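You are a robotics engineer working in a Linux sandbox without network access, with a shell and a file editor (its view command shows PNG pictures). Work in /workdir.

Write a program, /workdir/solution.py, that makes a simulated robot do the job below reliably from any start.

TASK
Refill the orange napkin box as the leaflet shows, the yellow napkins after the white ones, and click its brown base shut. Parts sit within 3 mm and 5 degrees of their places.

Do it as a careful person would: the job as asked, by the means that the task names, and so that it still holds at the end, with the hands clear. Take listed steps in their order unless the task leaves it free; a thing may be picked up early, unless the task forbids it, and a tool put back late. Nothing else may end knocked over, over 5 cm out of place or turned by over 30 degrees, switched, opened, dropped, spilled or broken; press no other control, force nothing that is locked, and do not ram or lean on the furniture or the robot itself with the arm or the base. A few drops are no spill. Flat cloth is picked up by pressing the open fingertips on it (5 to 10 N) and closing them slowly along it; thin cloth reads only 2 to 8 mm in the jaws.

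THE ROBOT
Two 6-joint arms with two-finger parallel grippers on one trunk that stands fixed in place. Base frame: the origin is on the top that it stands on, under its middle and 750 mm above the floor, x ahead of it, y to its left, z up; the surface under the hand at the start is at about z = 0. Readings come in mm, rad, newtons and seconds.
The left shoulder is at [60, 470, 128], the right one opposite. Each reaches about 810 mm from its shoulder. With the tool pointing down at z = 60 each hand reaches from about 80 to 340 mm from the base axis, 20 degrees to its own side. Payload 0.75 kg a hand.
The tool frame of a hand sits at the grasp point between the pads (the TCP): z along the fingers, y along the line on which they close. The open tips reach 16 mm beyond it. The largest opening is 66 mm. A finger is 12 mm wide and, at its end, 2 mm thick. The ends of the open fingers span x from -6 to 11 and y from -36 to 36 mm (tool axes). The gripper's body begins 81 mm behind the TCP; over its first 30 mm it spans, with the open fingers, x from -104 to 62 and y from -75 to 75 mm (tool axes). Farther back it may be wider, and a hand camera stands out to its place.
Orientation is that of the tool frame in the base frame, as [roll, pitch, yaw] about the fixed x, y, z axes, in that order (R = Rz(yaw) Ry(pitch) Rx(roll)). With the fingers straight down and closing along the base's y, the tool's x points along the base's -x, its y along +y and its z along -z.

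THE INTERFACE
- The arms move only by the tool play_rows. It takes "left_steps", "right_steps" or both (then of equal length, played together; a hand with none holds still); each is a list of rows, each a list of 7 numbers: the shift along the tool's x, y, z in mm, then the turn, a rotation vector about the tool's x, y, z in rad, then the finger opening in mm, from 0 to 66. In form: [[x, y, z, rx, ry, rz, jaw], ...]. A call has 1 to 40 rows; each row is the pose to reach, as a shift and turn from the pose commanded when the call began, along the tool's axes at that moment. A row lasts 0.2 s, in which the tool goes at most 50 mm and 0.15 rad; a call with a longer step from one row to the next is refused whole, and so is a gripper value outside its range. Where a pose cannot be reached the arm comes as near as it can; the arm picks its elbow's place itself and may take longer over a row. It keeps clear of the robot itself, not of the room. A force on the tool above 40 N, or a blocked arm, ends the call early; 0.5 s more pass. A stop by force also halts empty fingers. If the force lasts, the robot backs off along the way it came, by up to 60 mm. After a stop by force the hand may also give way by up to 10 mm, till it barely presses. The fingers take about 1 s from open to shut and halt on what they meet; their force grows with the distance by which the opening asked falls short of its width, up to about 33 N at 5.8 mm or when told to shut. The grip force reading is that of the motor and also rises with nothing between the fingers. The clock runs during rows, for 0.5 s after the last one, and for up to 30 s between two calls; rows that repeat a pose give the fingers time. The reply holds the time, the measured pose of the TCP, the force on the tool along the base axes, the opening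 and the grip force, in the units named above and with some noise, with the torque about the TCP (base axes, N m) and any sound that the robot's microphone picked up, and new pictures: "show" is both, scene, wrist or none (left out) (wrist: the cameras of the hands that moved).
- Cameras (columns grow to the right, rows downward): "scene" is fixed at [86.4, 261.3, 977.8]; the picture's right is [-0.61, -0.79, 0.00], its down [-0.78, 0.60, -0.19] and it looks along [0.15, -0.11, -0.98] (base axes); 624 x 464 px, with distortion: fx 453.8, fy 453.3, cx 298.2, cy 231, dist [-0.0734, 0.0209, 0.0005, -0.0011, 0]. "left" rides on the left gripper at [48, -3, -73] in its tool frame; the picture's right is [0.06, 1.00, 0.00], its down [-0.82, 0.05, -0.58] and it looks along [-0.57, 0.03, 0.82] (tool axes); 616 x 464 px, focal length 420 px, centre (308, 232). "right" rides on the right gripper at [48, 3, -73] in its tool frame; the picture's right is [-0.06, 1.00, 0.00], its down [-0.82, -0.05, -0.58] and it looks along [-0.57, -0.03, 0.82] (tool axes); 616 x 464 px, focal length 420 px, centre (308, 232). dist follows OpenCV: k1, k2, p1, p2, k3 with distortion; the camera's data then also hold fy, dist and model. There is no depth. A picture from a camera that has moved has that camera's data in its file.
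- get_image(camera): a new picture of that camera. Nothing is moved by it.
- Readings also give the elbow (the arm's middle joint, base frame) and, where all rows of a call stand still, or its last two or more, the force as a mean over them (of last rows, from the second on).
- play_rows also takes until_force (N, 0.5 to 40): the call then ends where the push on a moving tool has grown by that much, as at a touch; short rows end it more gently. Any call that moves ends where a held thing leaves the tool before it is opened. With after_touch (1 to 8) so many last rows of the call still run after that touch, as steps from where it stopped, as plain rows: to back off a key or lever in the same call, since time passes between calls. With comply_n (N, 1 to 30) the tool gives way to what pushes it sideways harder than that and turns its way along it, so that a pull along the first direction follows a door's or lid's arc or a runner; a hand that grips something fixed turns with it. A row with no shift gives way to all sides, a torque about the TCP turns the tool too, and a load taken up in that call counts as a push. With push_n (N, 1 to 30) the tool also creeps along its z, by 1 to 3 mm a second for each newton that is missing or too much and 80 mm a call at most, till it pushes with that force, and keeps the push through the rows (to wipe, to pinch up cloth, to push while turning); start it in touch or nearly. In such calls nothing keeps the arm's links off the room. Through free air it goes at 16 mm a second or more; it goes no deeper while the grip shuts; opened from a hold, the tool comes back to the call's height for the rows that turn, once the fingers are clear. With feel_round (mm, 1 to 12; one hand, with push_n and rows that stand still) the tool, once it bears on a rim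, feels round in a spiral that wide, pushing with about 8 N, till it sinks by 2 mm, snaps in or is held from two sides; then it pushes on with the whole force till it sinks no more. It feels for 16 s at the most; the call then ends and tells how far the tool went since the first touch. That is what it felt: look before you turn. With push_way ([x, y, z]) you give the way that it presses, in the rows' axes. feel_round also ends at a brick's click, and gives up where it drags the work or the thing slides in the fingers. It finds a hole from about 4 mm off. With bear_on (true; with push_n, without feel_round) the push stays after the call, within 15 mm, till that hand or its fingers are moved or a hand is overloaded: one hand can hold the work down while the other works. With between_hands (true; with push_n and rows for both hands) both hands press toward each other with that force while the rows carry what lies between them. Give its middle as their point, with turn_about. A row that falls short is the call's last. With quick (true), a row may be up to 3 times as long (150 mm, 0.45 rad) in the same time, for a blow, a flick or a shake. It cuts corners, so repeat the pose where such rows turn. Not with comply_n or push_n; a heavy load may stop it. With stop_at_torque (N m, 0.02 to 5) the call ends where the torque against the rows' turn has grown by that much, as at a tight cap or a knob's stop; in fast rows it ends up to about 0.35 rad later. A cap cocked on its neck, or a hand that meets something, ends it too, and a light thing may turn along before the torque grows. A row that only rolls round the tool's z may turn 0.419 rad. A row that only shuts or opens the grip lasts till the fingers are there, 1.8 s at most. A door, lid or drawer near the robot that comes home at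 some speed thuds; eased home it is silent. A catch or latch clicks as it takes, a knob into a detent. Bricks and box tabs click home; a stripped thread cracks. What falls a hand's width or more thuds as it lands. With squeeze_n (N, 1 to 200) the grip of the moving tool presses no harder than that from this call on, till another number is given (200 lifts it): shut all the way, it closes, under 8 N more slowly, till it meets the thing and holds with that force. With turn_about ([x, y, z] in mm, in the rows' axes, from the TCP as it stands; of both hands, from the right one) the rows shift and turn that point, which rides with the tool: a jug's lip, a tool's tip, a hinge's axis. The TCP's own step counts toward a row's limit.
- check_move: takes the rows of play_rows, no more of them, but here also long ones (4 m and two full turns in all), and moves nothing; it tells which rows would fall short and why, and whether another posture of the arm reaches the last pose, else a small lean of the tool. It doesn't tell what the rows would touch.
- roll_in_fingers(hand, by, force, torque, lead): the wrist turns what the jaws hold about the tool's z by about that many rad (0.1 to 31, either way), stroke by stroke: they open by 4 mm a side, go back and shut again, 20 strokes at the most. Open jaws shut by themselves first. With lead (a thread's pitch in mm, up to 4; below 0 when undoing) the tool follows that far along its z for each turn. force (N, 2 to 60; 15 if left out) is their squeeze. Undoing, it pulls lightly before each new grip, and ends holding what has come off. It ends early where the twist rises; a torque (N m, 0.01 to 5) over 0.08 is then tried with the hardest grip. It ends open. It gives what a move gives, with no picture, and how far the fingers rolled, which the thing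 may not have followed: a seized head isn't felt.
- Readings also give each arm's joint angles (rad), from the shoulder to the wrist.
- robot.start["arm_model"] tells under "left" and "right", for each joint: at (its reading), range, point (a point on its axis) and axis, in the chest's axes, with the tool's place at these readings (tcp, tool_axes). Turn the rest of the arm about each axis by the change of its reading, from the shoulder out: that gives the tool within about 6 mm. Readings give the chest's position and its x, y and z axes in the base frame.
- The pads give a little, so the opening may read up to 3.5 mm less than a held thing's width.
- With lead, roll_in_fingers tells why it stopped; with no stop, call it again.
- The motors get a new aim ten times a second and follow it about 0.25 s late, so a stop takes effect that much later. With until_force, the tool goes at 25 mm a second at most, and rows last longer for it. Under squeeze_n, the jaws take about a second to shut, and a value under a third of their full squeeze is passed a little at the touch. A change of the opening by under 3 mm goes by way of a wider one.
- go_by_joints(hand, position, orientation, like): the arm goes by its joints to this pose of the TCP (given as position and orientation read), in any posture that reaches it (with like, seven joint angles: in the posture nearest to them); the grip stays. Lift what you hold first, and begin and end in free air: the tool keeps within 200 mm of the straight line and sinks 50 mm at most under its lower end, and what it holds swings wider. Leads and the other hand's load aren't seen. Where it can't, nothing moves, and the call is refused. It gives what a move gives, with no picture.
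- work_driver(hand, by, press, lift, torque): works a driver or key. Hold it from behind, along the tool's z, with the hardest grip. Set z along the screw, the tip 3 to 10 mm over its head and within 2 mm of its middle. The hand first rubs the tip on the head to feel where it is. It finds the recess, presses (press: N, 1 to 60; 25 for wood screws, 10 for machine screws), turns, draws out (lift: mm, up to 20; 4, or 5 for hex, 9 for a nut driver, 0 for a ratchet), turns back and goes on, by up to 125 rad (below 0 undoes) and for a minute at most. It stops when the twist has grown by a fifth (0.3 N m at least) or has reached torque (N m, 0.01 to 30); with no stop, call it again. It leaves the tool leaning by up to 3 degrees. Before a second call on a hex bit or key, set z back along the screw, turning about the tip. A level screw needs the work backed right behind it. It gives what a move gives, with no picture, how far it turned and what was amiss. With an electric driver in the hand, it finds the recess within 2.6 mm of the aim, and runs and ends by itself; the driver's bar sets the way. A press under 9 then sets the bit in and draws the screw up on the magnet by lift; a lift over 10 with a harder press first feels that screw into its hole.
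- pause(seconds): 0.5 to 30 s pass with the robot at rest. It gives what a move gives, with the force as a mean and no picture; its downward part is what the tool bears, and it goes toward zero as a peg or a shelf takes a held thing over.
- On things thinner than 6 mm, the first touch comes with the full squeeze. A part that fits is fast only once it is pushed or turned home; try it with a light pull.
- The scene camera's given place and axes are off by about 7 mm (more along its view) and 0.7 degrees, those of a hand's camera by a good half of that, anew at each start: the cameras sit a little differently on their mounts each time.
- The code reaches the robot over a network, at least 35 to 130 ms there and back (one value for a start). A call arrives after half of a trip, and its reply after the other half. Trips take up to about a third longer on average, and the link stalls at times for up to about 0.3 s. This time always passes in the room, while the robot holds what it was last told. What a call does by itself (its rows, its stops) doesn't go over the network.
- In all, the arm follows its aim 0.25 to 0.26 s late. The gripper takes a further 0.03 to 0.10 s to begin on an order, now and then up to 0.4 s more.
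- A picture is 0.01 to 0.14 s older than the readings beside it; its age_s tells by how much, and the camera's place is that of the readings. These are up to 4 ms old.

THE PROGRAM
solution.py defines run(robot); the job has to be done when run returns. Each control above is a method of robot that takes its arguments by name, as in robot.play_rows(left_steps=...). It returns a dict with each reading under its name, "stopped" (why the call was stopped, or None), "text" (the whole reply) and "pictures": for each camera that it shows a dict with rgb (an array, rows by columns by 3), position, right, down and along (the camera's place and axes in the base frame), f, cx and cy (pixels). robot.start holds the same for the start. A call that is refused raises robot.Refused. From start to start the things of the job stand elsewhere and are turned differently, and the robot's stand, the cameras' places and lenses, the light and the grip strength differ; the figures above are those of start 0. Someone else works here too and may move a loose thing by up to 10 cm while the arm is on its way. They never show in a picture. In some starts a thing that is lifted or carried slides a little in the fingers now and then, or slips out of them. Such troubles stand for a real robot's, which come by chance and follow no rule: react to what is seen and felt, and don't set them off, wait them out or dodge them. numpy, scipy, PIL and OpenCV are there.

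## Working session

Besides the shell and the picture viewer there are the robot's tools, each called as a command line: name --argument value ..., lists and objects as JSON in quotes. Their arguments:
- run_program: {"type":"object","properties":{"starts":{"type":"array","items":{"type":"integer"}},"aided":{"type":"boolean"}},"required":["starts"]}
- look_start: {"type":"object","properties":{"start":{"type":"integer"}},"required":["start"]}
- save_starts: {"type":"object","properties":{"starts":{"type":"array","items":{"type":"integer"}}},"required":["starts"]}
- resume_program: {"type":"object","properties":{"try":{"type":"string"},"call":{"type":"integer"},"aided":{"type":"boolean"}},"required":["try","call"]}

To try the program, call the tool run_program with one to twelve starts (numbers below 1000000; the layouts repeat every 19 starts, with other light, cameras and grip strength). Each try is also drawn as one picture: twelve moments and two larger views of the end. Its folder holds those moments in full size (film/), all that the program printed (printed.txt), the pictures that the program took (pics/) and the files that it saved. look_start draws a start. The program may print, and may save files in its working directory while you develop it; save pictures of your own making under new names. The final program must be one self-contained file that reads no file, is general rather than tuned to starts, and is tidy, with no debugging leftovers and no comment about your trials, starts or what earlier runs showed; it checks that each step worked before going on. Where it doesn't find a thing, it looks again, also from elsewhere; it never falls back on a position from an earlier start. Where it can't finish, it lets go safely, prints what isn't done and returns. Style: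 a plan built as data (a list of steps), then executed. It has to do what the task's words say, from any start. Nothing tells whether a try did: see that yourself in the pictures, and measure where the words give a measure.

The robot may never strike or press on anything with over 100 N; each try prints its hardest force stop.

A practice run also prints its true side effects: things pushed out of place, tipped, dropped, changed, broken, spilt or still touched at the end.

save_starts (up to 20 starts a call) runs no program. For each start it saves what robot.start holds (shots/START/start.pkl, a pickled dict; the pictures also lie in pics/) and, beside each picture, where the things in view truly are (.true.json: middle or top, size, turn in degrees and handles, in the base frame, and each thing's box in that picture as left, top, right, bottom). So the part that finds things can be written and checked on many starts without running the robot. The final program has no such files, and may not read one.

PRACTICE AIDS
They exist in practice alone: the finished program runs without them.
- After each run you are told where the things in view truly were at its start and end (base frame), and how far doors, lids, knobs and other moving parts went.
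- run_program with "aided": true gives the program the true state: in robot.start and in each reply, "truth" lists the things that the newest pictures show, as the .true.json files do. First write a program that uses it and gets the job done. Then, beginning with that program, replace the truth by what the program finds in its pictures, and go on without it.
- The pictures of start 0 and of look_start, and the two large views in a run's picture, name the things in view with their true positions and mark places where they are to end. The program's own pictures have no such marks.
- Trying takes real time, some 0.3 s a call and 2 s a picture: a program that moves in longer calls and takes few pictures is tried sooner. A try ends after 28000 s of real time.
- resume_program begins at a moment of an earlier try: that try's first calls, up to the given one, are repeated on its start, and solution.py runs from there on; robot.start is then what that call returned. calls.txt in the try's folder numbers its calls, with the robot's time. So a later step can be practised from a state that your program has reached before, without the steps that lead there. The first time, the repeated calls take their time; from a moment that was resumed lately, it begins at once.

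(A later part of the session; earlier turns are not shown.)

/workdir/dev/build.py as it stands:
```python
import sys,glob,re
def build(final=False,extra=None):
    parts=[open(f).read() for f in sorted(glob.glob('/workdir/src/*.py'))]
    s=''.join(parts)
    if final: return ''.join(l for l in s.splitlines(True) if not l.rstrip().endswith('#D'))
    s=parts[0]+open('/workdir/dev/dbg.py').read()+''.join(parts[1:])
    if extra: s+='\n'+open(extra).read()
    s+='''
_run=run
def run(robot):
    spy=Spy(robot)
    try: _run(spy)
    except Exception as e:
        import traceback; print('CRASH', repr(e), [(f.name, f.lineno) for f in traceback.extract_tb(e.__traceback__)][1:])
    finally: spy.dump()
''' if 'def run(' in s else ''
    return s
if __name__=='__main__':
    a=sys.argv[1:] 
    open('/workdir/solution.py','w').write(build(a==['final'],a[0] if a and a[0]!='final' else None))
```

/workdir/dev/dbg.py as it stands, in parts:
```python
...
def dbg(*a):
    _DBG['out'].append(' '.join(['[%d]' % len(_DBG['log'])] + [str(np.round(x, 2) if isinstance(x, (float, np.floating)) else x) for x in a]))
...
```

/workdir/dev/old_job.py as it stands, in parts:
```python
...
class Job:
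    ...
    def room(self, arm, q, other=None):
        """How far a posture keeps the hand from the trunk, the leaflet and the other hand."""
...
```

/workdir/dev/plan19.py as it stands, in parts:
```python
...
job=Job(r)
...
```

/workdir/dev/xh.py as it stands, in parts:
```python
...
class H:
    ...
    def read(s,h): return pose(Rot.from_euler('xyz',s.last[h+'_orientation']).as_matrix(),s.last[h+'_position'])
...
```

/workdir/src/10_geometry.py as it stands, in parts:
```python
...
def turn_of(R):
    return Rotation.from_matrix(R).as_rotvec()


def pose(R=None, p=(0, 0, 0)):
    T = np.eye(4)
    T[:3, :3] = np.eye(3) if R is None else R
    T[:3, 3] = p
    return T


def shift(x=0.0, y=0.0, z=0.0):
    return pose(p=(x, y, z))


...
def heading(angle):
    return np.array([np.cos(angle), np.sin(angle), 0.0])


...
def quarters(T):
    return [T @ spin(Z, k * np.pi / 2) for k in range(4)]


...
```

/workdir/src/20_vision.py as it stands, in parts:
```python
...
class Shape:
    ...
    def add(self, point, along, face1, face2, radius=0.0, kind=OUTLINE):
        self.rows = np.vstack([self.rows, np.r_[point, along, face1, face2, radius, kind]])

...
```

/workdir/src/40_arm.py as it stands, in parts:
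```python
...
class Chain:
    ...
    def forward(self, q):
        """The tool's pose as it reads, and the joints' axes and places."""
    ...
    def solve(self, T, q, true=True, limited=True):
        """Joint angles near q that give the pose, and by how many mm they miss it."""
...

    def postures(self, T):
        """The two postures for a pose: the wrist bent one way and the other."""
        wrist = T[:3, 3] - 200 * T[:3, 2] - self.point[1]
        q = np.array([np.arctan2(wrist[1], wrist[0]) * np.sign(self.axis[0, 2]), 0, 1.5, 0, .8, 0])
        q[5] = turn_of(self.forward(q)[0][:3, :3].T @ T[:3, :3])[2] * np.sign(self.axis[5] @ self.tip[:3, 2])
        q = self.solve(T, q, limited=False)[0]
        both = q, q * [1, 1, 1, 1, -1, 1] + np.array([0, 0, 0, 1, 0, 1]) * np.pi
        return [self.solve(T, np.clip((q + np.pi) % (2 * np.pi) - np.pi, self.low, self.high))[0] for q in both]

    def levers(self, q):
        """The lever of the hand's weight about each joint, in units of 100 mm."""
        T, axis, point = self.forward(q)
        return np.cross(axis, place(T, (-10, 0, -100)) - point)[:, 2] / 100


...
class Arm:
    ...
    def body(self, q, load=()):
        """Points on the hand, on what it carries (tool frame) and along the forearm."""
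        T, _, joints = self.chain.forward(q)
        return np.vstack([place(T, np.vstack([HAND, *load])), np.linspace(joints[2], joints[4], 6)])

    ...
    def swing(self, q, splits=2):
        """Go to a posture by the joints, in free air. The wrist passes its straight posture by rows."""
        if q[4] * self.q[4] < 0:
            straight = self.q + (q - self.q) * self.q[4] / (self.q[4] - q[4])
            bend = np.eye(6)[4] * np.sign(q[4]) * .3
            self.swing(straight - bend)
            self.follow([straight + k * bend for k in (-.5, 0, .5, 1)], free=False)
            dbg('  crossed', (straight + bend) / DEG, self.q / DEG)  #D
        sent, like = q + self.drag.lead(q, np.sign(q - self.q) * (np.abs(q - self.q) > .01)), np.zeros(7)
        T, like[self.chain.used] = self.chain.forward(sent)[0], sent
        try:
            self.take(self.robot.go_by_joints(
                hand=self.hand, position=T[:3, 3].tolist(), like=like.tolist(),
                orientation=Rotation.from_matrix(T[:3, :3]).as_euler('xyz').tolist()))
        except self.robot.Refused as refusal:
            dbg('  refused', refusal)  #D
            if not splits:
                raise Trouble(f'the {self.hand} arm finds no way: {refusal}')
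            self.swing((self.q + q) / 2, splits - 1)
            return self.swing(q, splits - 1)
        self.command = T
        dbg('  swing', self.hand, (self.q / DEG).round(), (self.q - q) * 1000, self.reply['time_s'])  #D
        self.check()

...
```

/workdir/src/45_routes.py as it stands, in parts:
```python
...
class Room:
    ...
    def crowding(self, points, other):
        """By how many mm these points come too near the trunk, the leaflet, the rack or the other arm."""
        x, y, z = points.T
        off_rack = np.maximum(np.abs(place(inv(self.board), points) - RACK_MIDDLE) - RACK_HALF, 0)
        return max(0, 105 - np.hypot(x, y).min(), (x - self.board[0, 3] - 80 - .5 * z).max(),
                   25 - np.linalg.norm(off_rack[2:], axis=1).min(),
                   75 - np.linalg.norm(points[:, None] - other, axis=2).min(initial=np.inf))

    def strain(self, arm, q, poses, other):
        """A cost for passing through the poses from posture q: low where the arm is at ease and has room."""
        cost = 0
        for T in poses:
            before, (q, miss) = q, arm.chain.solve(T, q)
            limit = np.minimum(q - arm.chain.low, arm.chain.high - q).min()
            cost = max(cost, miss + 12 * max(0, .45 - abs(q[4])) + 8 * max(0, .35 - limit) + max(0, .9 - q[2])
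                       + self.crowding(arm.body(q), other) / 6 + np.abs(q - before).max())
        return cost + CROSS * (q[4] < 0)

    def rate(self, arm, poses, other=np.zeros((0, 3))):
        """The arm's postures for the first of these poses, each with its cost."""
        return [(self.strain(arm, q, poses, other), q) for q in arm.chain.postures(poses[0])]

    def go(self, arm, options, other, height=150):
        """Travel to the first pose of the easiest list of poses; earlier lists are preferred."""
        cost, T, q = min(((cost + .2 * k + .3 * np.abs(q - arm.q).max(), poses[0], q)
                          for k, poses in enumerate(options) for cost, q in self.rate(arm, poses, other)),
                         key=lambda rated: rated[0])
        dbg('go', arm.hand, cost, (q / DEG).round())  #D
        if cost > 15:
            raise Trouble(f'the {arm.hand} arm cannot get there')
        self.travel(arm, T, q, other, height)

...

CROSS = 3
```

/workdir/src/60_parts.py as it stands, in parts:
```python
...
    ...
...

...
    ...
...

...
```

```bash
        """Move a hand out of the other's way and out of the scene camera's view of the work."""
        side = np.sign(arm.chain.point[0, 1])
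        self.room.go(arm, [[looking(np.array([380, 430 * side, 60]), 0, 55 * DEG, 330)]], self.others(arm))

    def from_above(self, shape, z, picture=None):
        """The pose of a level thing as the scene camera has it, roughly."""
        picture = picture or self.robot.get_image(camera='scene')['pictures']['scene']
        return levelled(hunt(View(picture), shape, np.array([280, 50, z]), (200, 360), [99, 99, 3, .01, .01, .2]).T)

    def sight(self, arm, shape, T, yaw_doubt=1.0):
        """Find a level thing near pose T with a hand's camera, and correct that arm's joint offsets by it."""
        view = arm.view()
        fit = locate(view, shape, around(T, (-15, 0, 15), (-8, 0, 8), (-4, 4)), 130, [40, 40, 25, .1, .1, .2])
        if fit.share < .7:
            fit = max(fit, hunt(view, shape, T[:3, 3], (110, 110), [60, 60, 15, .1, .1, .2]), key=lambda f: f.merit)
        dbg('sight', arm.hand, fit.share, fit.count, d6(gap(fit.T, T)))  #D
        if fit.merit < .45:
            return None
        seen = squared_to(fit.T, yaw_of(T))
        if shape is LIFTER:
            return seen
        moved = np.linalg.norm(gap(seen, T)[:3]) > 45 or abs(gap(seen, T)[5]) > 10 * DEG
        return levelled(arm.learn_turn(seen, levelled(T), [.3 * DEG, .3 * DEG, 1.0 if moved else yaw_doubt]))

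    def search(self, arm, shape, T, name, yaw_doubt=1.0):
        """Look for a thing where it should be, then where the scene camera suggests, then round about."""
        for aside in ((0, 0), None, (-70, 70), (70, 70), (70, -70), (-70, -70)):
            if aside is None:
                self.park(self.right)
                self.park(self.left)
            spot = self.from_above(shape, T[2, 3]) if aside is None else shift(*aside) @ T
            self.look_at(arm, spot[:3, 3] + 20 * Z)
            found = self.sight(arm, shape, spot, yaw_doubt if aside == (0, 0) else 1.0)
            if found is not None:
                return found
        raise Trouble(f'the {name} is not to be seen')

    def survey(self):
        picture = None if self.setbacks else self.robot.start['pictures']['scene']
        box, base = self.from_above(BOX, 0, picture), squared_to(self.from_above(BASE, PEDESTAL, picture), np.pi / 2)
        self.room = Room(shift(z=-base[2, 3]) @ base)
        for arm in (self.left, self.right):
            arm.swing(arm.q)
        self.box = self.search(self.right, BOX, box, 'orange box', .8 * DEG)
        base = squared_to(self.search(self.left, BASE, base, 'brown base', .8 * DEG), np.pi / 2)
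        self.room.board = shift(z=-PEDESTAL) @ base
        dbg('offsets', self.left.chain.offsets / DEG, self.right.chain.offsets / DEG)  #D

    def post(self, other):
        """Post the right camera across the box from the left hand, turned so that its fingers reach the box too."""
        turns = np.roll([0, 20, -20, 40, -40, 60, -60], -(self.setbacks % 3)) * DEG
        views = [looking(place(self.box, RIM * Z), yaw_of(self.box) + np.pi + a, e * DEG, 280)
                 for e in (48, 36) for a in turns]
        self.room.go(self.right, [[T] for T in views], other)
        if self.right.jaw < 66:
            self.right.grip(66)
        box = self.sight(self.right, BOX, self.box)
        if box is None or np.linalg.norm(gap(box, self.box)[:3] * [1, 1, 0]) > 35 or abs(gap(box, self.box)[5]) > .2:
            raise Trouble('the box is no longer where it was')
        self.box = box

    def watch(self, part):
        """The carried part's pose in the box's frame, as the right camera sees the two."""
        view = self.right.view()
        guess = self.left.tool @ self.held
        hand = FINGER_BLOCKS, guess @ self.grip
        box = locate(view, BOX, around(self.box, yaws=(-3, 0, 3)), 50, [15, 15, .2, .003, .003, .1],
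                     [(part.shape.solids, guess), hand], tries=2)
        hiding, doubt = [(BOX_WALLS, box.T), hand], [15, 15, 15, .1, .1, .1]
        fit = locate(view, part.shape, around(guess, (-12, 0, 12), (-4, 0, 4), (-2, 2)), 70, doubt, hiding)
        if fit.share < .5:
            slid = [hand[1] @ TIPS @ spin(Y, a * DEG) @ inv(TIPS) @ inv(self.grip) for a in range(-24, 25, 6)]
            fit = max(fit, locate(view, part.shape, [T for S in slid for T in around(S, (-12, 0, 12))], 70, doubt,
                                  hiding, tries=6), key=lambda f: f.merit)
        dbg('  watch', box.share, box.count, d6(gap(box.T, self.box)), '|', fit.share, fit.count, d6(gap(fit.T, guess)))  #D
        if box.share < .45 or fit.share < .4 or not self.holding(part):
            raise Trouble(f'lost sight of the {part.name} or the box')
        self.box, self.held = box.T, inv(self.left.tool) @ fit.T
        return inv(self.box) @ fit.T

    def measure(self, part):
        """The pose, in the box's frame, of a part that lies in or on the box; None if it is not there."""
        view = self.right.view()
        home = shift(z=part.floor)
        loose = [15, 15, 15, .02, .02, .1]
        box = locate(view, BOX, around(self.box, (-8, 0, 8), (-3, 0, 3)), 50, loose,
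                     [(part.shape.solids, self.box @ home)], tries=2).T
        fit = locate(view, part.shape, [box @ home], 12, part.play, [(BOX_WALLS, box)])
        if fit.share < .8:
            fit = max(fit, locate(view, part.shape, [box @ T for T in part.askew], 44, [9, 9, 9, .1, .1, .1],
                                  [(BOX_WALLS, box)]), key=lambda f: f.merit)
        box = refine(view, BOX, box, loose, [(part.shape.solids, fit.T)], reaches=(4, 3, 2, 2))
        dbg('MEASURE', box.share, fit.share, fit.count, d6(gap(inv(box.T) @ fit.T, home)), 'box moved', d6(gap(box.T, self.box)))  #D
        dbg_truth('wad', 'lifter', 'brown')  #D
        if box.share < .5:
            raise Trouble('the box is no longer where it was')
        self.box = box.T
        return inv(box.T) @ fit.T if fit.share > .55 else None

    # ------------------------------------------------------------ carrying a part into the box

    def choose(self, part, grips, sources=()):
        """The easiest grip and side of the box. Gives the part's pose at the pick and the postures at both ends."""
        plans = []
        for grip, penalty in grips:
            picks = [(cost, T, q) for T in sources for cost, q in self.room.rate(self.left, part.way_out(T @ grip))]
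            for box in quarters(self.box):
                for cost, q in self.room.rate(self.left, [box @ T @ grip for T in part.way_in]) if box[1, 0] < .3 else ():
                    plans += [(penalty + cost + extra + .4 * np.abs(q - first).max(), grip, box, source, first, q)
                              for extra, source, first in picks or [(0, None, self.left.q)]]
        cost, self.grip, self.box, source, first, last = min(plans, key=lambda plan: plan[0])
        dbg('choose', cost, (first / DEG).round(), (last / DEG).round(), 'side', yaw_of(self.box) / DEG)  #D
        if cost > 20:
            raise Trouble(f'the left arm cannot bring the {part.name} to the box')
        return source, first, last

    def peek(self, part, source, q):
        """A close look at a part, with the hand turned as it will grip."""
        self.room.travel(self.left, part.way_out(source @ self.grip)[0], q, self.others(self.left), part.clear)
        return self.left.view()

    def pinch(self, part, approach, lift):
        """Shut the fingers on a part and lift it."""
        self.left.grip(0)
        dbg('width', self.left.width)  #D
        if not self.holding(part):
            self.left.grip(part.gape)
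            self.left.move(approach)
            raise Trouble(f'the fingers missed the {part.name}')
        self.held, self.way_back = inv(self.grip), (part, self.left.q, self.left.tool, approach, lift)
        self.left.move(*lift)

    def tool_for(self, goal):
        """The left tool's pose that puts the carried part at that pose in the box's frame."""
        return self.box @ goal @ inv(self.held)

    def steer(self, part, goal, within):
        for _ in range(5):
            self.left.settle(self.tool_for(goal))
            miss = gap(self.watch(part), goal)
            dbg('steer miss', d6(miss))  #D
            if np.linalg.norm(miss * [.7, 1, .4, 40, 40, 40]) < within:
                return
        if np.linalg.norm(miss[:2]) > 2.5 * within:
            raise Trouble(f'the {part.name} does not come to rest over the box')

    def lower(self, part, mouth, rest, within):
        """Lower the part into the box; where it arrives off its place, lift it and aim again."""
        self.steer(part, mouth, 1.8)
        for attempt in range(4):
            if attempt:
                self.left.move(self.tool_for(mouth))
                self.left.settle(self.tool_for(mouth), 2)
            self.left.move(self.tool_for(rest))
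            miss = gap(self.watch(part), rest)
            dbg('rest miss', d6(miss))  #D
            if np.linalg.norm(miss[:3] / within) < 1 + .25 * attempt:
                return

    def load(self, part):
        """Bring a part to its place in the box, from wherever an earlier attempt has left it."""
        left = self.left
        if not self.holding(part) and part.touched:
            self.post(self.others(self.right))
            if self.measure(part) is not None:
                return part.straighten(self)
        if self.holding(part):
            source, first, last = self.choose(part, [(self.grip, 0)])
        else:
            if left.jaw < 66:
                left.grip(66)
            source, first, last = self.choose(part, part.grips, part.find(self))
        self.post(np.vstack([left.body(last, place(inv(self.grip), part.corners)), left.body(first)]))
        if source is not None:
            part.touched = True
            part.pick(self, source, first)
        self.room.travel(left, self.tool_for(part.way_in[0]), last, self.others(left), part.clear,
                         place(self.held, part.corners))
        self.watch(part)
        part.insert(self)
        part.straighten(self)

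    # ------------------------------------------------------------ the right hand's touches

    def touch(self, start, act):
        """Bring the shut right fingertips over a point of the box, do something there, and go back to watch."""
        right, post = self.right, self.right.tool
        if self.room.crowding(self.left.body(self.left.q), place(self.box, TOUCH_SPACE)):
            self.park(self.left)

        def tips(point):
            return pose(post[:3, :3], place(self.box, point)) @ inv(TIPS)
        above = tips(np.r_[start[:2], RIM + 60])
        right.move(above, jaw=5)
        right.settle(tips(start), 2)
        act(right, tips)
        right.move(pose(post[:3, :3], np.r_[right.tool[:2, 3], above[2, 3]]), free=False)
        right.settle(post, jaw=66)

    def dab(self, at, by, depth):
        """Drag what lies at a point along by that much, under a light touch."""
        def act(right, tips):
            right.move(tips(at - depth * Z), free=False)
            dbg('  dab', by, right.reply['right_contact_force'])  #D
            right.move(tips(at + by - depth * Z), tips(at + by + 12 * Z), free=False, pace=.5)
        self.touch(at + 10 * Z, act)

    def shove(self, side, start, end):
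        """Push the base inward from one side of the box, by its edge."""
        def act(right, tips):
            right.move(tips(side * start + (RIM + 1) * Z))
            right.move(tips(side * end + (RIM + 1) * Z), free=False, pace=.3)
            right.move(tips(side * (end + 8) + (RIM + 4) * Z), free=False)
        self.touch(side * start + (RIM + 24) * Z, act)

    def click(self, base):
        """Press the base's middle, harder each time, till it snaps."""
        def act(right, tips):
            right.move(tips((RIM + 1) * Z), free=False, pace=.5)
            for force in (16, 23, 30):
                right.press(force)
                dbg('  press', force, right.reply['right_contact_force'], d6(gap(right.tool, tips((RIM + 3.5) * Z))))  #D
                if 'snap' in right.heard and force > 20:
                    break
        if self.setbacks:
            self.post(self.others(self.right))
            base.straighten(self)
        self.touch((RIM + 16) * Z, act)
        seen = self.measure(base)
        if seen is None or not base.home(seen) or ('snap' not in self.right.heard and seen[2, 3] > RIM + .5):
            raise Trouble('the base did not snap in')

    # ------------------------------------------------------------ setbacks, and the end

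    def rise(self):
        """Lift both hands out of the work; an empty one first draws back along its fingers."""
        for arm in (self.right, self.left):
            arm.swing(arm.q)
            T = arm.tool
            if T[2, 3] < 150:
                T = T @ shift(z=-25) if arm is self.left and arm.jaw else T
                arm.move(T, shift(z=min(80, 165 - T[2, 3])) @ T, free=False)

    def recover(self):
        self.rise()
        if self.box is not None:
            self.park(self.left)
            self.box = squared_to(self.search(self.right, BOX, levelled(self.box), 'orange box'), yaw_of(self.box))

    def let_go(self):
        """Put a part that is still in the hand back where it came from."""
        self.rise()
        if self.way_back and self.holding(self.way_back[0]):
            part, q, grasp, approach, lift = self.way_back
            self.room.travel(self.left, lift[-1], q, self.others(self.left), part.clear, place(self.held, part.corners))
            self.left.move(*lift[-2::-1], grasp, free=False)
            self.left.grip(part.gape)
            self.left.move(approach)
            self.rise()

    def withdraw(self):
        self.park(self.left)
        self.park(self.right)


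TOUCH_SPACE = np.array([[x, y, z] for x in (-190, -90, 0) for y in (-110, 0, 110) for z in (100, 200, 300)])
E
cat > src/60_parts.py <<'E'


# ---------------------------------------------------------------- the parts

def pinches(at, leans, penalty):
    """Grips from the side on a flat part's edge: the tool in the part's frame, and how much worse each is."""
    return [(shift(*at) @ spin(Z, lean * DEG) @ pose(axes(X, side * Y)) @ inv(TIPS), penalty * abs(lean) / 20)
            for lean in leans for side in (1, -1)]


class Part:
    """A square part whose underside is to lie at height `floor` in the box.

    `way_in` are its poses in the box's frame from hovering to letting go, `way_out` gives the tool's poses
    from the close look to the grasp. `width` is the jaws' reading on it, `gape` their opening beside it,
    and `clear` the height at which it travels.
    """
    play = [5, 5, .3, .01, .01, .1]     # how far it may be off when it lies flat

    def __init__(self, name, shape, floor, half, thick):
        self.name, self.shape, self.floor, self.thick, self.touched = name, shape, floor, thick, False
        self.corners = [[x, y, z] for x in (-half, half) for y in (-half, half) for z in (0, thick)]
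        self.askew = [shift(z=RIM)] + [T @ shift(INSIDE - 6, 0, floor) @ spin(Y, a * DEG) @ shift(x=-half)
                                       for T in quarters(np.eye(4)) for a in (8, 16, 24, 32)]

    def straighten(self, job):
        """Dab the part till it lies flat in the middle of the box."""
        for attempt in range(6):
            seen = job.measure(self)
            if seen is None:
                raise Trouble(f'the {self.name} is not in the box')
            off = seen[:3, 3] * [1, 1, 0]
            flat = tilt_of(seen) < 3 * DEG and abs(seen[2, 3] - self.floor) < 3
            if flat and np.linalg.norm(off) < 2.1 + .15 * attempt:
                return
            if attempt < 5:
                by = -off * .85 if flat else unit(seen[:3, 2] * [1, 1, 0]) * 5 if tilt_of(seen) > 3 * DEG else -off
                job.dab(place(seen, self.thick * Z), by, 3.5 + attempt)
        raise Trouble(f'the {self.name} does not lie flat in the middle of the box')


class Wad(Part):
    """Pinched by its top edge in the rack, set down aslant at the box's far wall and let fall flat."""
    width, gape, clear = 12.7, 36, 130
    grips = pinches((15 - WAD_HALF, 0, WAD_THICK / 2), (0, 20, -20), .6)

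    def __init__(self, tone, layer):
        super().__init__(tone + ' wad', WADS[tone], FLOOR + layer * WAD_THICK, WAD_HALF, WAD_THICK)
        slope, from_wall = ((40, 16), (31, 10), (23, 6.5))[layer]
        self.rest = shift(INSIDE - from_wall, 0, self.floor + 1.5) @ spin(Y, slope * DEG) @ shift(x=-WAD_HALF)
        self.way_in = [shift(z=RIM + 25 - self.floor) @ self.rest, self.rest]

    def way_out(self, grasp):
        return [shift(z=15) @ grasp @ shift(55, 0, -94), grasp]

    def find(self, job):
        board = job.room.board
        for aside in (0, -60, 60):
            job.look_at(job.left, place(board, RACK_MIDDLE + [aside, 0, 60]), 65 * DEG)
            slots = [board @ shift(RACK_MIDDLE[0] + x) @ STANDING for x in range(-96, 97, 12)]
            fit = locate(job.left.view(), self.shape, slots, 40, [20, 20, 6, .02, .02, .1], tries=6)
            dbg('rack', fit.share, fit.count, place(inv(board), place(fit.T, Z * 7)))  #D
            if fit.share > .35:
                slot = level(*place(fit.T, WAD_THICK / 2 * Z)[:2], 0, yaw_of(board))
                return [T @ STANDING for T in quarters(slot)[::2]]
        raise Trouble(f'no {self.name} stands in the rack')

    def pick(self, job, source, q):
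        fit = locate(job.peek(self, source, q), self.shape, around(source, (-8, 0, 8), (-4, 0, 4)), 45,
                     [15, 15, 6, .01, .01, .1])
        dbg('wad', fit.share, fit.count, d6(gap(fit.T, source)))  #D
        if fit.share < .35:
            raise Trouble(f'the {self.name} is no longer where it was')
        grasp = fit.T @ job.grip
        job.left.settle(shift(z=27) @ grasp, 3, jaw=self.gape)
        job.left.move(grasp)
        job.pinch(self, shift(z=27) @ grasp, [shift(z=120) @ grasp])

    def insert(self, job):
        job.lower(self, shift(z=RIM + 3 - self.floor) @ self.rest, self.rest, [2.5, 1, 3.5])
        left, back = job.left, -(job.box @ self.rest)[:3, 0]
        left.grip(30)
        left.move(shift(*back * 25) @ left.tool, pace=.5, free=False)
        left.move(shift(*back * 40 + Z * 40) @ left.tool)


class Lifter(Part):
    """Pinched by its ring and set down level."""
    width, gape, clear = 44, 64, 85
    grips = [(shift(z=6.5) @ spin(Z, yaw * DEG) @ spin(Y, -lean * DEG) @ pose(axes(-Z, -X)) @ inv(TIPS),
              abs(yaw) / 50 + abs(lean - 25) / 12) for lean in (25, 12, 38) for yaw in (0, 22, -22)]

    def __init__(self):
        super().__init__('lifter plate', LIFTER, FLOOR + 3 * WAD_THICK, 52, 2)
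        self.way_in = [shift(z=RIM + 25), shift(z=self.floor)]

    def way_out(self, grasp):
        return [grasp @ shift(24, 0, -64), grasp]

    def find(self, job):
        return quarters(job.search(job.left, LIFTER, job.room.board @ shift(135, 0, BOARD), self.name))

    def pick(self, job, source, q):
        fit = locate(job.peek(self, source, q), LIFTER, around(source, (-5, 0, 5), (-3, 0, 3)), 50,
                     [15, 15, 6, .05, .05, .1])
        dbg('lifter', fit.share, fit.count, d6(gap(fit.T, source)))  #D
        if fit.share < .4:
            raise Trouble(f'the {self.name} is no longer where it was')
        grasp, board = fit.T @ job.grip, job.room.board
        job.left.settle(shift(z=22) @ grasp, 2.5)
        job.left.move(grasp)
        away = board[:3, 0] * max(0, 145 - place(inv(board), fit.T[:3, 3])[0])      # from under the base
        job.pinch(self, shift(z=22) @ grasp, [shift(*step) @ grasp for step in (8 * Z, away + 8 * Z, away + 70 * Z)])

    def insert(self, job):
        job.lower(self, shift(z=RIM + 4), self.way_in[1], [1.6, 1.6, 4])
        left = job.left
        left.grip(self.gape)
        left.move(shift(z=50) @ left.tool)
        left.move(shift(*job.box[:3, 0] * -80 + 20 * Z) @ left.tool)


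class Base(Part):
    """Pinched by an edge, hooked into the box's far corner aslant, let down on the rim and shoved home."""
    width, gape, clear = 11, 66, 90
    slope, depth = 20 * DEG, 13
    grips = pinches((depth - FLANGE, 0, -2.2), (0, 20, -20), 1)
    play = [5, 5, 5, .1, .1, .1]

    def __init__(self):
        super().__init__('brown base', BASE, RIM, FLANGE, 3.5)
        self.way_in = [self.hooked(-4, -3, 30, 4), self.hooked(0, 0, -4, 0), self.hooked(-45, 0, -21, 0)]
        self.corners = [[x, y, -SKIRT_DEPTH] for x, y, _ in self.corners]
        self.askew = [shift(z=RIM + 8)] + [T @ shift(z=RIM + 4.5) @ spin(Y, a * DEG)
                                           for T in quarters(np.eye(4)) for a in (4.5, 9)]

    def hooked(self, x, y, z, roll):
        """The base aslant, with its skirt's far left corner that far from the box's inner corner at the rim."""
        return (shift(INSIDE + x, INSIDE + y, RIM + z) @ spin(X, -roll * DEG) @ spin(Y, self.slope)
                @ shift(-SKIRT, -SKIRT, SKIRT_DEPTH))

    def tipped(self, T):
        """From its pose on the pedestal, the base's pose once the lower finger has tipped it up."""
        return (T @ shift(self.depth - 2 - FLANGE, 0, -SKIRT_DEPTH - 5) @ spin(Y, self.slope)
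                @ shift(FLANGE - self.depth, 0, 35.2))

    def way_out(self, grasp):
        return [shift(z=-55) @ grasp @ shift(55, 0, -50), grasp]

    def find(self, job):
        return [self.tipped(T) for T in quarters(job.search(job.left, BASE, job.room.board @ shift(z=PEDESTAL), self.name))]

    def pick(self, job, source, q):
        left, lying = job.left, source @ inv(self.tipped(np.eye(4)))
        fit = locate(job.peek(self, source, q), BASE, around(lying, (-8, 0, 8), (-4, 0, 4), (-2, 2)), 70,
                     [20, 20, 10, .05, .05, .1])
        dbg('base', fit.share, fit.count, d6(gap(fit.T, lying)))  #D
        if fit.share < .45:
            raise Trouble(f'the {self.name} is no longer where it was')
        lying = levelled(left.learn_turn(fit.T, lying, [.3 * DEG, .3 * DEG, 1]))
        grasp = self.tipped(lying) @ job.grip
        approach = shift(*lying[:3, 0] * -28) @ grasp
        left.settle(approach, 2.5)
        left.move(grasp)
        job.pinch(self, approach, [shift(z=70) @ grasp])

    def insert(self, job):
        left = job.left
        job.steer(self, self.hooked(-5, -3, 8, 4), 1.8)
        for goal in ((-5, -3, -4, 4), (-5, 1.5, -4, 4), (-5, 0, -4, 0), (-.5, 0, -4, 0)):
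            left.move(job.tool_for(self.hooked(*goal)), free=False)
            miss = gap(job.watch(self), self.hooked(*goal))
            dbg('hook', d6(miss))  #D
        # The skirt catches on the lower finger: draw both back till the finger can sink beside the box.
        left.grip(56)
        T, back = left.tool, -job.box[:3, 0]
        left.move(shift(*back * 19) @ T, pace=.4, free=False)
        left.move(shift(*back * 19 - 17 * Z) @ T, pace=.4, jaw=62, free=False)
        left.move(shift(*back * 45 - 17 * Z) @ T, pace=.4, free=False)
        left.move(shift(*back * 60 + 60 * Z) @ T)

    def home(self, seen):
        return np.abs(seen[:2, 3]).max() < 2 and seen[2, 3] < RIM + 3 and tilt_of(seen) < 2 * DEG

    def straighten(self, job):
        """Shove the base from the side where it overhangs till its skirt drops into the box."""
        for attempt in range(6):
            seen = job.measure(self)
            if seen is None:
                raise Trouble(f'the {self.name} is not on the box')
            if self.home(seen):
                return
            high = seen[:3, 3] - 40 * seen[:3, 2]
            side = max((X, -X, Y, -Y), key=lambda side: side @ high)
            if attempt < 5:
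                job.shove(side, FLANGE + 14 + max(0, side @ seen[:3, 3]), FLANGE + 5.5 - attempt)
        raise Trouble(f'the {self.name} does not drop into the box')
E
cat > src/70_plan.py <<'E'


# ---------------------------------------------------------------- the plan

def make_plan():
    """The steps in the leaflet's order: what each is to achieve, the skill that does it, and on which part."""
    base = Base()
    return [
        ('find the orange box and the refill board', Job.survey),
        ('lay the first white wad in the box', Job.load, Wad('white', 0)),
        ('lay the second white wad in the box', Job.load, Wad('white', 1)),
        ('lay the yellow wad in the box', Job.load, Wad('yellow', 2)),
        ('lay the lifter plate on the wads', Job.load, Lifter()),
        ('set the brown base on the box', Job.load, base),
        ('click the base shut', Job.click, base),
        ('move the hands clear', Job.withdraw),
    ]


def attempt(job, goal, skill, *parts):
    """Carry out one step, starting afresh from what is seen after each setback."""
    for job.setbacks in range(ATTEMPTS):
        try:
            if job.setbacks:
                job.recover()
            dbg('STEP', goal)  #D
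            skill(job, *parts)
            return True
        except (Trouble, job.robot.Refused) as trouble:
            dbg('TROUBLE', trouble)  #D
            print(f'{goal}: {trouble}')
    return False


def run(robot):
    job, plan = Job(robot), make_plan()
    for done, step in enumerate(plan):
        if not attempt(job, *step):
            try:
                job.let_go()
            except (Trouble, robot.Refused) as trouble:
                print(f'could not clear the hands: {trouble}')
            print('Not done:', '; '.join(step[0] for step in plan[done:]))
            return
    print('The box is refilled and its base is shut.')


ATTEMPTS = 3
E
python3 dev/build.py && cat > dev/plan19.py <<'E'
exec(open('/workdir/dev/lib.py').read())
import time
L=pickle.load(open('dev/layouts.pkl','rb'))
if len(sys.argv)>1: CROSS=float(sys.argv[1])
class R: pass
r=R(); r.start=pickle.load(open('shots/0/start.pkl','rb'))
job=Job(r)
for k,(b,by,ba,bay,li,liy,f) in enumerate(L):
    out=[]
    board=squared_to(level(*ba[:2],0,bay*DEG),np.pi/2); job.room=Room(board)
    for part in (Wad('white',0),Wad('yellow',2),Lifter(),Base()):
        job.box=level(*b[:2],0,by*DEG)
        src=[T@STANDING for T in quarters(board@shift(284 if part.floor<10 else 236))[::2]] if isinstance(part,Wad) else quarters(level(*li[:2],8,liy*DEG)) if isinstance(part,Lifter) else [part.tipped(T) for T in quarters(board@shift(z=38))]
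        t=time.time()
        try: s,q0,q1=job.choose(part,part.grips,src)
        except Trouble: out.append('FAIL'); continue
        g=[i for i,(G,_) in enumerate(part.grips) if G is job.grip][0]
        out.append('g%d %4.1f/%4.1f %s'%(g,job.room.strain(job.left,q0,part.way_out(s@job.grip),np.zeros((0,3))),job.room.strain(job.left,q1,[job.box@T@job.grip for T in part.way_in],np.zeros((0,3))),'%4d %4d>%4d %4d'%(*(q0[3:5]/DEG),*(q1[3:5]/DEG))))
    print('%2d'%k,' | '.join(out),'%.1fs'%(time.time()-t))
E
python3 dev/plan19.py 50
```

```text
 0 g1  0.4/ 0.2    0   89>  51   69 | g3  0.5/ 0.2  -11   73>  91   46 | g0  0.3/ 0.1  -30   48> -18   63 | g5  0.3/ 0.2 -100   66>-133   32 0.8s
 1 g1  0.5/ 3.2    0   94>  54   46 | g0  0.5/ 0.2    0   93>  90   48 | g0  0.2/ 0.1  -20   75> -23   69 | g0  3.0/ 0.2  -67   75>  92   53 1.0s
 2 g1  0.5/ 0.2    0   94>  50   84 | g2  0.4/ 0.2    8  106>  80   62 | g0  0.2/ 0.1   18   75>  24   79 | g2  3.8/ 5.1  131   69>  79   66 0.9s
 3 g3  0.5/ 0.2  -15   76>  53   67 | g3  0.4/ 0.2  -17   75>  72   70 | g0  0.2/ 0.1  -30   50>  -7   59 | g2  3.8/ 3.3  135   61>  73   73 1.0s
 4 g5  0.4/ 0.3    6  107>  57   39 | g5  0.4/ 0.2    9  105> 102   38 | g0  0.2/ 0.1  -25   68>   2   54 | g1  4.5/ 1.4  120   69> 152   23 1.4s
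 5 g3  0.6/ 0.7  -13   88>  56   60 | g1  0.8/ 0.3    0   88>-119   29 | g0  0.2/ 0.1  -27   63> -10   51 | g1  4.8/ 0.2  104   70>-127   32 0.8s
 6 g3  0.5/ 0.2   -8   72>  54   65 | g1  0.4/ 0.3    0   88>-121   24 | g0  0.2/ 0.1  -30   52>  -8   56 | g5  0.8/ 2.0 -100   65> 155   27 0.9s
 7 g1  0.5/ 0.3    0   93>  49   41 | g1  0.4/ 0.2    0   91>  93   40 | g0  0.2/ 0.1   26   65>  15   63 | g0  4.2/ 0.2  101   65>  97   44 1.3s
 8 g1  0.5/ 0.5    0   93>  47   32 | g1  0.4/ 0.3    0   90> 105   32 | g0  0.2/ 0.1   30   52>  12   57 | g0  4.2/ 0.3  111   63> 110   36 1.3s
 9 g3  0.5/ 0.2    0   72>  52   85 | g4  0.5/ 0.2   -8   72> 105   41 | g0  0.2/ 0.1   12   81>  24   94 | g5  0.3/ 0.2 -102   67> 109   48 1.2s
10 g1  0.5/ 0.2    0   93>  53   54 | g0  0.4/ 0.2    0   91>  83   54 | g0  0.2/ 0.1  -28   61> -21   68 | g0  4.2/ 0.2  105   64>  85   59 0.7s
11 g5  0.4/ 0.3    7  106>  57   40 | g5  0.4/ 0.2   10  105> 102   38 | g2  0.2/ 0.1   20   73>  14   60 | g1  4.3/ 1.3  123   68> 151   23 1.3s
12 g1  0.4/ 0.2    0   91>  51   62 | g0  0.4/ 0.8    0   89>  77   60 | g0  0.2/ 0.1  -18   76> -19   70 | g2  3.8/ 0.3  131   65>  99   41 0.7s
13 g3  0.6/ 0.3  -19   88>  54   40 | g2  0.4/ 0.2   11  104>  91   45 | g0  0.2/ 0.2   23   71>  22   79 | g2  3.8/ 0.7  151   67>  90   48 0.8s
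14 g0  0.4/ 0.2    0   90> -50   53 | g5  0.4/ 0.2  -10   72>-113   29 | g0  0.2/ 0.1  -24   72> -18   69 | g5  0.5/ 0.2  -96   66>-122   34 0.8s
15 g1  0.4/ 0.4    0   90>  56   41 | g1  0.4/ 0.2    0   89>  95   46 | g0  0.2/ 0.1  -30   54> -24   68 | g0  0.3/ 0.3  -79   72>  98   50 1.2s
16 g0  0.4/ 0.2    0   90> -50   86 | g1  0.4/ 0.3    0   89> 109   32 | g0  0.3/ 0.1   30   48>  11   54 | g0  0.3/ 0.3  -79   72> 113   36 1.3s
17 g1  0.4/ 0.3    0   91>  47   39 | g1  0.4/ 0.2    0   89>  95   36 | g0  0.2/ 0.1   30   54>  13   64 | g1  4.2/ 0.2  114   66>  99   41 1.3s
18 g1  0.4/ 0.2    0   90>  51   73 | g0  0.4/ 0.4    0   89>  71   74 | g0  0.3/ 0.1   27   63>  24   73 | g5  0.3/ 0.2  -99   67>-149   31 0.8s
```

```bash
cd /workdir && python3 - <<'E'
s=open('src/40_arm.py').read()
a=s.index("    def postures(self"); b=s.index("    def levers(")
s=s[:a]+'''    def posture(self, T):
        """Joint angles for a pose. The wrist is always bent the same way, so it never passes its straight posture."""
        wrist = T[:3, 3] - 200 * T[:3, 2] - self.point[1]
        q = np.array([np.arctan2(wrist[1], wrist[0]) * np.sign(self.axis[0, 2]), 0, 1.5, 0, .8, 0])
        q[5] = turn_of(self.forward(q)[0][:3, :3].T @ T[:3, :3])[2] * np.sign(self.axis[5] @ self.tip[:3, 2])
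        q = self.solve(T, q, limited=False)[0]
        if q[4] < 0:
            q = q * [1, 1, 1, 1, -1, 1] + np.array([0, 0, 0, 1, 0, 1]) * np.pi
        return self.solve(T, np.clip((q + np.pi) % (2 * np.pi) - np.pi, self.low, self.high))[0]

'''+s[b:]
a=s.index('''        """Go to a posture by the joints'''); b=s.index("        sent, like = ")
s=s[:a]+'''        """Go to a posture by the joints, in free air."""
'''+s[b:]
open('src/40_arm.py','w').write(s)
s=open('src/45_routes.py').read()
a=s.index("    def strain("); b=s.index("    def go(")
s=s[:a]+'''    def rate(self, arm, poses, other=np.zeros((0, 3))):
        """A cost for passing through the poses, low where the arm is at ease and has room; and its first posture."""
        cost = 0
        first = q = arm.chain.posture(poses[0])
        for T in poses:
            before, (q, miss) = q, arm.chain.solve(T, q)
            limit = np.minimum(q - arm.chain.low, arm.chain.high - q).min()
            cost = max(cost, miss + 12 * max(0, .5 - q[4]) + 8 * max(0, .4 - limit) + 2 * max(0, .9 - q[2])
                       + self.crowding(arm.body(q), other) / 6 + np.abs(q - before).max())
        return cost, first

'''+s[b:]
s=s.replace('''        cost, T, q = min(((cost + .2 * k + .3 * np.abs(q - arm.q).max(), poses[0], q)
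                          for k, poses in enumerate(options) for cost, q in self.rate(arm, poses, other)),
                         key=lambda rated: rated[0])
''','''        rated = [(*self.rate(arm, poses, other), poses[0]) for poses in options]
        cost, q, T = rated[np.argmin([cost + .2 * k + .3 * np.abs(q - arm.q).max()
                                      for k, (cost, q, _) in enumerate(rated)])]
''').replace("\n\nCROSS = 3\n","")
open('src/45_routes.py','w').write(s)
s=open('src/50_job.py').read()
a=s.index("            picks = [(cost"); b=s.index("        cost, self.grip, self.box")
s=s[:a]+'''            picks = [(*self.room.rate(self.left, part.way_out(T @ grip)), T) for T in sources]
            for box in (T for T in quarters(self.box) if T[1, 0] < .4):
                cost, last = self.room.rate(self.left, [box @ T @ grip for T in part.way_in])
                plans += [(penalty + cost + more + .4 * np.abs(last - first).max(), grip, box, source, first, last)
                          for more, first, source in picks or [(0, self.left.q, None)]]
'''+s[b:]
open('src/50_job.py','w').write(s)
s=open('src/60_parts.py').read()
s=s.replace("[shift(z=15) @ grasp @ shift(55, 0, -94), grasp]","[grasp @ shift(55, 0, -108), grasp]").replace("[shift(z=-55) @ grasp @ shift(55, 0, -50), grasp]","[shift(z=45) @ grasp @ shift(55, 0, -50), grasp]")
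open('src/60_parts.py','w').write(s)
s=open('dev/plan19.py').read()
s=s.replace("if len(sys.argv)>1: CROSS=float(sys.argv[1])","rng=np.random.default_rng(int(sys.argv[1]) if len(sys.argv)>1 else 0)")
s=s.replace("    out=[]\n","    out=[]\n    if len(sys.argv)>1: b=np.add(b,heading(rng.uniform(-3.4,.2))*100); by+=rng.uniform(0,90)\n")
s=s.replace("job.room.strain(job.left,q0,part.way_out(s@job.grip),np.zeros((0,3)))","job.room.rate(job.left,part.way_out(s@job.grip))[0]").replace("job.room.strain(job.left,q1,[job.box@T@job.grip for T in part.way_in],np.zeros((0,3)))","job.room.rate(job.left,[job.box@T@job.grip for T in part.way_in])[0]")
s=s.replace("print('%2d'%k,' | '.join(out),'%.1fs'%(time.time()-t))","print('%2d %3d %4d'%(k,*b[:2]),' |'.join(out[::1]).replace('  ',' '))")
open('dev/plan19.py','w').write(s)
E
python3 dev/plan19.py | awk -F'|' '{print substr($1,1,12),$4}'; python3 dev/plan19.py 1 | sed -E 's/ +-?[0-9]+ +[0-9]+> *-?[0-9]+ +[0-9]+//g'
```

```text
 0 305  -72  g5 0.4/ 0.2 -90  64>-133  32
 1 273  -48  g0 0.4/ 0.2  78  73> 92  53
 2 208  -71  g2 1.2/ 5.1 114  50> 79  66
 3 221 -128  g2 0.5/ 3.7 120  46> 73  73
 4 264  -95  g1 0.5/ 1.8 102  55> 152  23
 5 261  -56  g1 0.9/ 0.2  88  66>-127  32
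 6 270  -95  g1 1.9/ 0.3  87  66>-131  27
 7 260 -104  g0 0.4/ 0.2  90  63> 97  44
 8 227 -100  g0 0.5/ 0.3  98  57> 110  36
 9 211  -47  g5 0.4/ 0.2 -91  64> 109  48
10 236  -81  g0 0.4/ 0.5  93  60> 85  59
11 175 -116  g1 0.5/ 1.7 105  54> 151  23
12 229 -112  g2 0.6/ 0.3 115  49> 99  41
13 259 -107  g2 3.2/ 0.7 137  40> 90  48
14 339  -72  g5 0.5/ 0.2 -87  66>-122  34
15 254  -29  g0 0.3/ 0.3  79  72> 98  50
16 334  -40  g0 0.3/ 0.3  77  73> 113  36
17 224 -131  g0 0.4/ 0.3  89  63> 100  40
18 268  -55  g5 0.4/ 0.2 -90  65>-149  31
 0 306 -171 g0 0.4/ 0.2 |g3 0.5/ 0.2 |g8 0.2/ 0.5 |g2 0.5/ 1.9
 1 176  -73 g1 0.5/ 0.4 |g1 0.5/ 0.2 |g0 0.2/ 0.1 |g0 0.4/ 0.3
 2 143 -147 g1 0.5/ 0.3 |g1 0.4/ 0.2 |g0 0.2/ 0.2 |g1 0.5/ 0.3
 3 312 -168 g3 0.5/ 0.3 |g3 0.5/ 0.2 |g8 0.2/ 0.9 |g2 0.5/ 1.0
 4 278 -193 g2 0.5/ 0.3 |g5 0.4/ 0.8 |g6 0.2/ 1.0 |g4 3.9/ 1.4
 5 338 -119 g4 0.6/ 0.2 |g0 0.5/ 2.2 |g1 0.2/ 0.7 |g0 0.4/ 2.7
 6 210 -175 g4 0.5/ 1.1 |g5 0.4/ 0.5 |g6 0.2/ 0.1 |g5 0.8/ 0.2
 7 192 -178 g3 0.6/ 0.5 |g3 0.5/ 1.0 |g8 0.2/ 0.1 |g2 1.4/ 3.9
 8 129 -122 g1 0.4/ 0.2 |g1 0.4/ 0.6 |g0 0.2/ 0.7 |g0 0.5/ 2.2
 9 122  -92 g1 0.4/ 0.2 |g1 0.4/ 0.1 |g6 1.0/ 0.1 |g0 0.3/ 1.3
10 312 -145 g4 0.6/ 0.5 |g0 0.4/ 1.0 |g6 0.2/ 0.1 |g0 0.4/ 0.5
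11 166 -215 g5 0.5/ 0.2 |g5 0.4/ 0.2 |g8 0.6/ 1.9 |g1 0.5/ 4.1
12 328 -105 g2 0.4/ 0.3 |g2 0.5/ 1.4 |g0 0.2/ 0.1 |g0 0.4/ 1.6
13 270 -206 g1 0.5/ 0.2 |g1 0.4/ 1.2 |g7 2.1/ 1.7 |g0 0.5/ 2.6
14 244 -103 g1 0.4/ 0.2 |g1 0.4/ 0.2 |g0 0.2/ 0.1 |g1 0.4/ 0.2
15 256 -128 g5 0.6/ 0.2 |g1 0.4/ 0.4 |g0 0.2/ 0.1 |g0 0.3/ 0.3
16 374 -131 g4 0.5/ 0.3 |g4 0.5/ 0.2 |g7 0.2/ 0.3 |g2 0.5/ 1.6
17 260 -223 g0 0.4/ 1.3 |g3 0.5/ 2.0 |FAIL |g3 0.8/ 1.6
18 168  -43 g3 0.5/ 0.2 |g3 0.5/ 0.1 |g0 0.3/ 0.1 |g5 0.4/ 0.2
```

```bash
cd /workdir && sed -i 's/for lean in (25, 12, 38) for/for lean in (25, 12, 38, 50) for/' src/60_parts.py && python3 dev/build.py && cat > dev/sum.sh <<'E'
#!/bin/bash
# sum.sh RUN [pattern]: compact log
grep -E "${2:-STEP|TROUBLE|MEASURE|TEXT|width|choose|rest miss|press|sight}" /workdir/runs/$1*/dbg.txt | sed -e 's/\[ */[/g' -e 's/  */ /g' -e 's/box moved.*//' | cut -c1-${3:-170}
E
chmod +x dev/sum.sh
```

```text
(no output)
```

run_program --starts '[1,2]' --aided true

```text
start 1: the program ran to its end; ended at 430 s after 239 calls; force stops 0; side effects: none; picture: runs/013_start1/film.png
truly, at the start (base frame, mm): orange napkin box middle [273.0, -48.0, 30.0], turned -103.0 degrees; white napkin wad middle [271.0, 496.0, 61.0], turned -94.0 degrees; white napkin wad middle [269.0, 448.0, 61.0], turned -94.0 degrees; yellow napkin wad middle [265.0, 400.0, 61.0], turned -94.0 degrees; lifter plate middle [290.0, 279.0, 15.0], turned 156.0 degrees; brown snap base middle [252.0, 165.0, 36.0], turned -93.0 degrees; spray bottle middle [540.0, -560.0, 135.0], turned 110.0 degrees; napkin box base middle [442.0, 490.0, 7.0], turned -98.0 degrees; sponge middle [510.0, -410.0, 16.0]; open paper napkin middle [290.0, -480.0, 1.0], its own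 corners [[193.0, -368.0, 0.0], [178.0, -577.0, 0.0], [387.0, -592.0, 0.0], [402.0, -383.0, 0.0]], 100% lying open; standing paper napkin middle [299.0, -240.0, 90.0], its own corners [[298.0, -208.0, 40.0], [303.0, -272.0, 40.0], [305.0, -282.0, 138.0], [292.0, -198.0, 138.0]], 8% lying open; pepper shaker middle [530.0, -270.0, 44.0], turned -90.0 degrees; full napkin box middle [300.0, -240.0, 35.0], turned -82.0 degrees; refill board middle [260.0, 306.0, 19.0], turned -93.0 degrees; napkin box middle [593.0, 443.0, 30.0], turned -105.0 degrees; boxed napkin stack middle [300.0, -240.0, 22.0]
truly, at the end (base frame, mm): orange napkin box middle [270.0, -50.0, 30.0], turned -102.0 degrees; lifter plate middle [267.0, -50.0, 51.0], turned 78.0 degrees; brown snap base middle [270.0, -50.0, 58.0], turned -102.0 degrees; standing paper napkin middle [299.0, -240.0, 90.0], its own corners [[298.0, -208.0, 40.0], [303.0, -272.0, 40.0], [305.0, -282.0, 138.0], [292.0, -198.0, 138.0]], 7% lying open; open paper napkin middle [290.0, -480.0, 1.0], its own corners [[193.0, -368.0, 0.0], [178.0, -577.0, 0.0], [387.0, -592.0, 0.0], [402.0, -383.0, 0.0]], 100% lying open; refill board middle [260.0, 306.0, 19.0], turned -93.0 degrees; full napkin box middle [300.0, -240.0, 35.0], turned -82.0 degrees; boxed napkin stack middle [300.0, -240.0, 22.0]; napkin box base middle [442.0, 490.0, 7.0], turned -98.0 degrees; full napkin box base middle [300.0, -240.0, 7.0], turned -82.0 degrees; spray bottle middle [540.0, -560.0, 135.0], turned 110.0 degrees; sponge middle [510.0, -410.0, 16.0]; napkin wrapper middle [238.0, 738.0, 19.0]; napkin stack middle [235.0, 746.0, 17.0]; pepper shaker middle [530.0, -270.0, 44.0], turned -90.0 degrees; napkin box middle [593.0, 443.0, 30.0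], turned -105.0 degrees
The box is refilled and its base is shut.

start 2: the program ran to its end; ended at 521 s after 268 calls; force stops 0; side effects: none; picture: runs/013_start2/film.png
truly, at the start (base frame, mm): orange napkin box middle [208.0, -71.0, 30.0], turned -144.0 degrees; white napkin wad middle [261.0, 454.0, 61.0], turned -89.0 degrees; white napkin wad middle [260.0, 407.0, 61.0], turned -89.0 degrees; yellow napkin wad middle [260.0, 359.0, 61.0], turned -89.0 degrees; lifter plate middle [240.0, 270.0, 15.0], turned -68.0 degrees; brown snap base middle [260.0, 123.0, 36.0], turned -90.0 degrees; spray bottle trigger middle [553.0, -594.0, 225.0], turned to -0.0 degrees (shut 0.0, open 20.0); spray bottle middle [540.0, -560.0, 135.0], turned 110.0 degrees; sponge middle [510.0, -410.0, 16.0]; open paper napkin middle [290.0, -480.0, 1.0], its own corners [[193.0, -368.0, 0.0], [178.0, -577.0, 0.0], [387.0, -592.0, 0.0], [402.0, -383.0, 0.0]], 100% lying open; napkin box base middle [431.0, 471.0, 7.0], turned -95.0 degrees; standing paper napkin middle [299.0, -240.0, 90.0], its own corners [[298.0, -208.0, 40.0], [303.0, -272.0, 40.0], [305.0, -282.0, 138.0], [292.0, -198.0, 138.0]], 8% lying open; refill board middle [260.0, 265.0, 19.0], turned -90.0 degrees; pepper shaker middle [530.0, -270.0, 44.0], turned -90.0 degrees; full napkin box middle [300.0, -240.0, 35.0], turned -82.0 degrees; boxed napkin stack middle [300.0, -240.0, 22.0]
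truly, at the end (base frame, mm): orange napkin box middle [210.0, -64.0, 30.0], turned -144.0 degrees; lifter plate middle [211.0, -64.0, 51.0], turned 36.0 degrees; brown snap base middle [210.0, -64.0, 58.0], turned -54.0 degrees; standing paper napkin middle [299.0, -240.0, 90.0], its own corners [[298.0, -208.0, 40.0], [303.0, -272.0, 40.0], [305.0, -282.0, 138.0], [292.0, -198.0, 138.0]], 8% lying open; open paper napkin middle [290.0, -480.0, 1.0], its own corners [[193.0, -368.0, 0.0], [178.0, -577.0, 0.0], [387.0, -592.0, 0.0], [402.0, -383.0, 0.0]], 100% lying open; full napkin box middle [300.0, -240.0, 35.0], turned -82.0 degrees; refill board middle [260.0, 265.0, 19.0], turned -90.0 degrees; boxed napkin stack middle [300.0, -240.0, 22.0]; napkin box base middle [431.0, 471.0, 7.0], turned -95.0 degrees; full napkin box base middle [300.0, -240.0, 7.0], turned -82.0 degrees; spray bottle trigger middle [553.0, -594.0, 225.0], turned to -0.0 degrees (shut 0.0, open 20.0); sponge middle [510.0, -410.0, 16.0]; spray bottle middle [540.0, -560.0, 135.0], turned 110.0 degrees; napkin wrapper middle [238.0, 738.0, 19.0]; pepper shaker middle [530.0, -270.0, 44.0], turned -90.0 degrees; napkin box middle [586.0, 434.0, 30.0], turned -101.0 degrees
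truly, parts that move: spray bottle trigger turns from 0 (shut) to 20 (open) degrees: -0 at the start, -0 to -0 on the way, -0 at the end
lay the lifter plate on the wads: the lifter plate does not come to rest over the box
The box is refilled and its base is shut.
```

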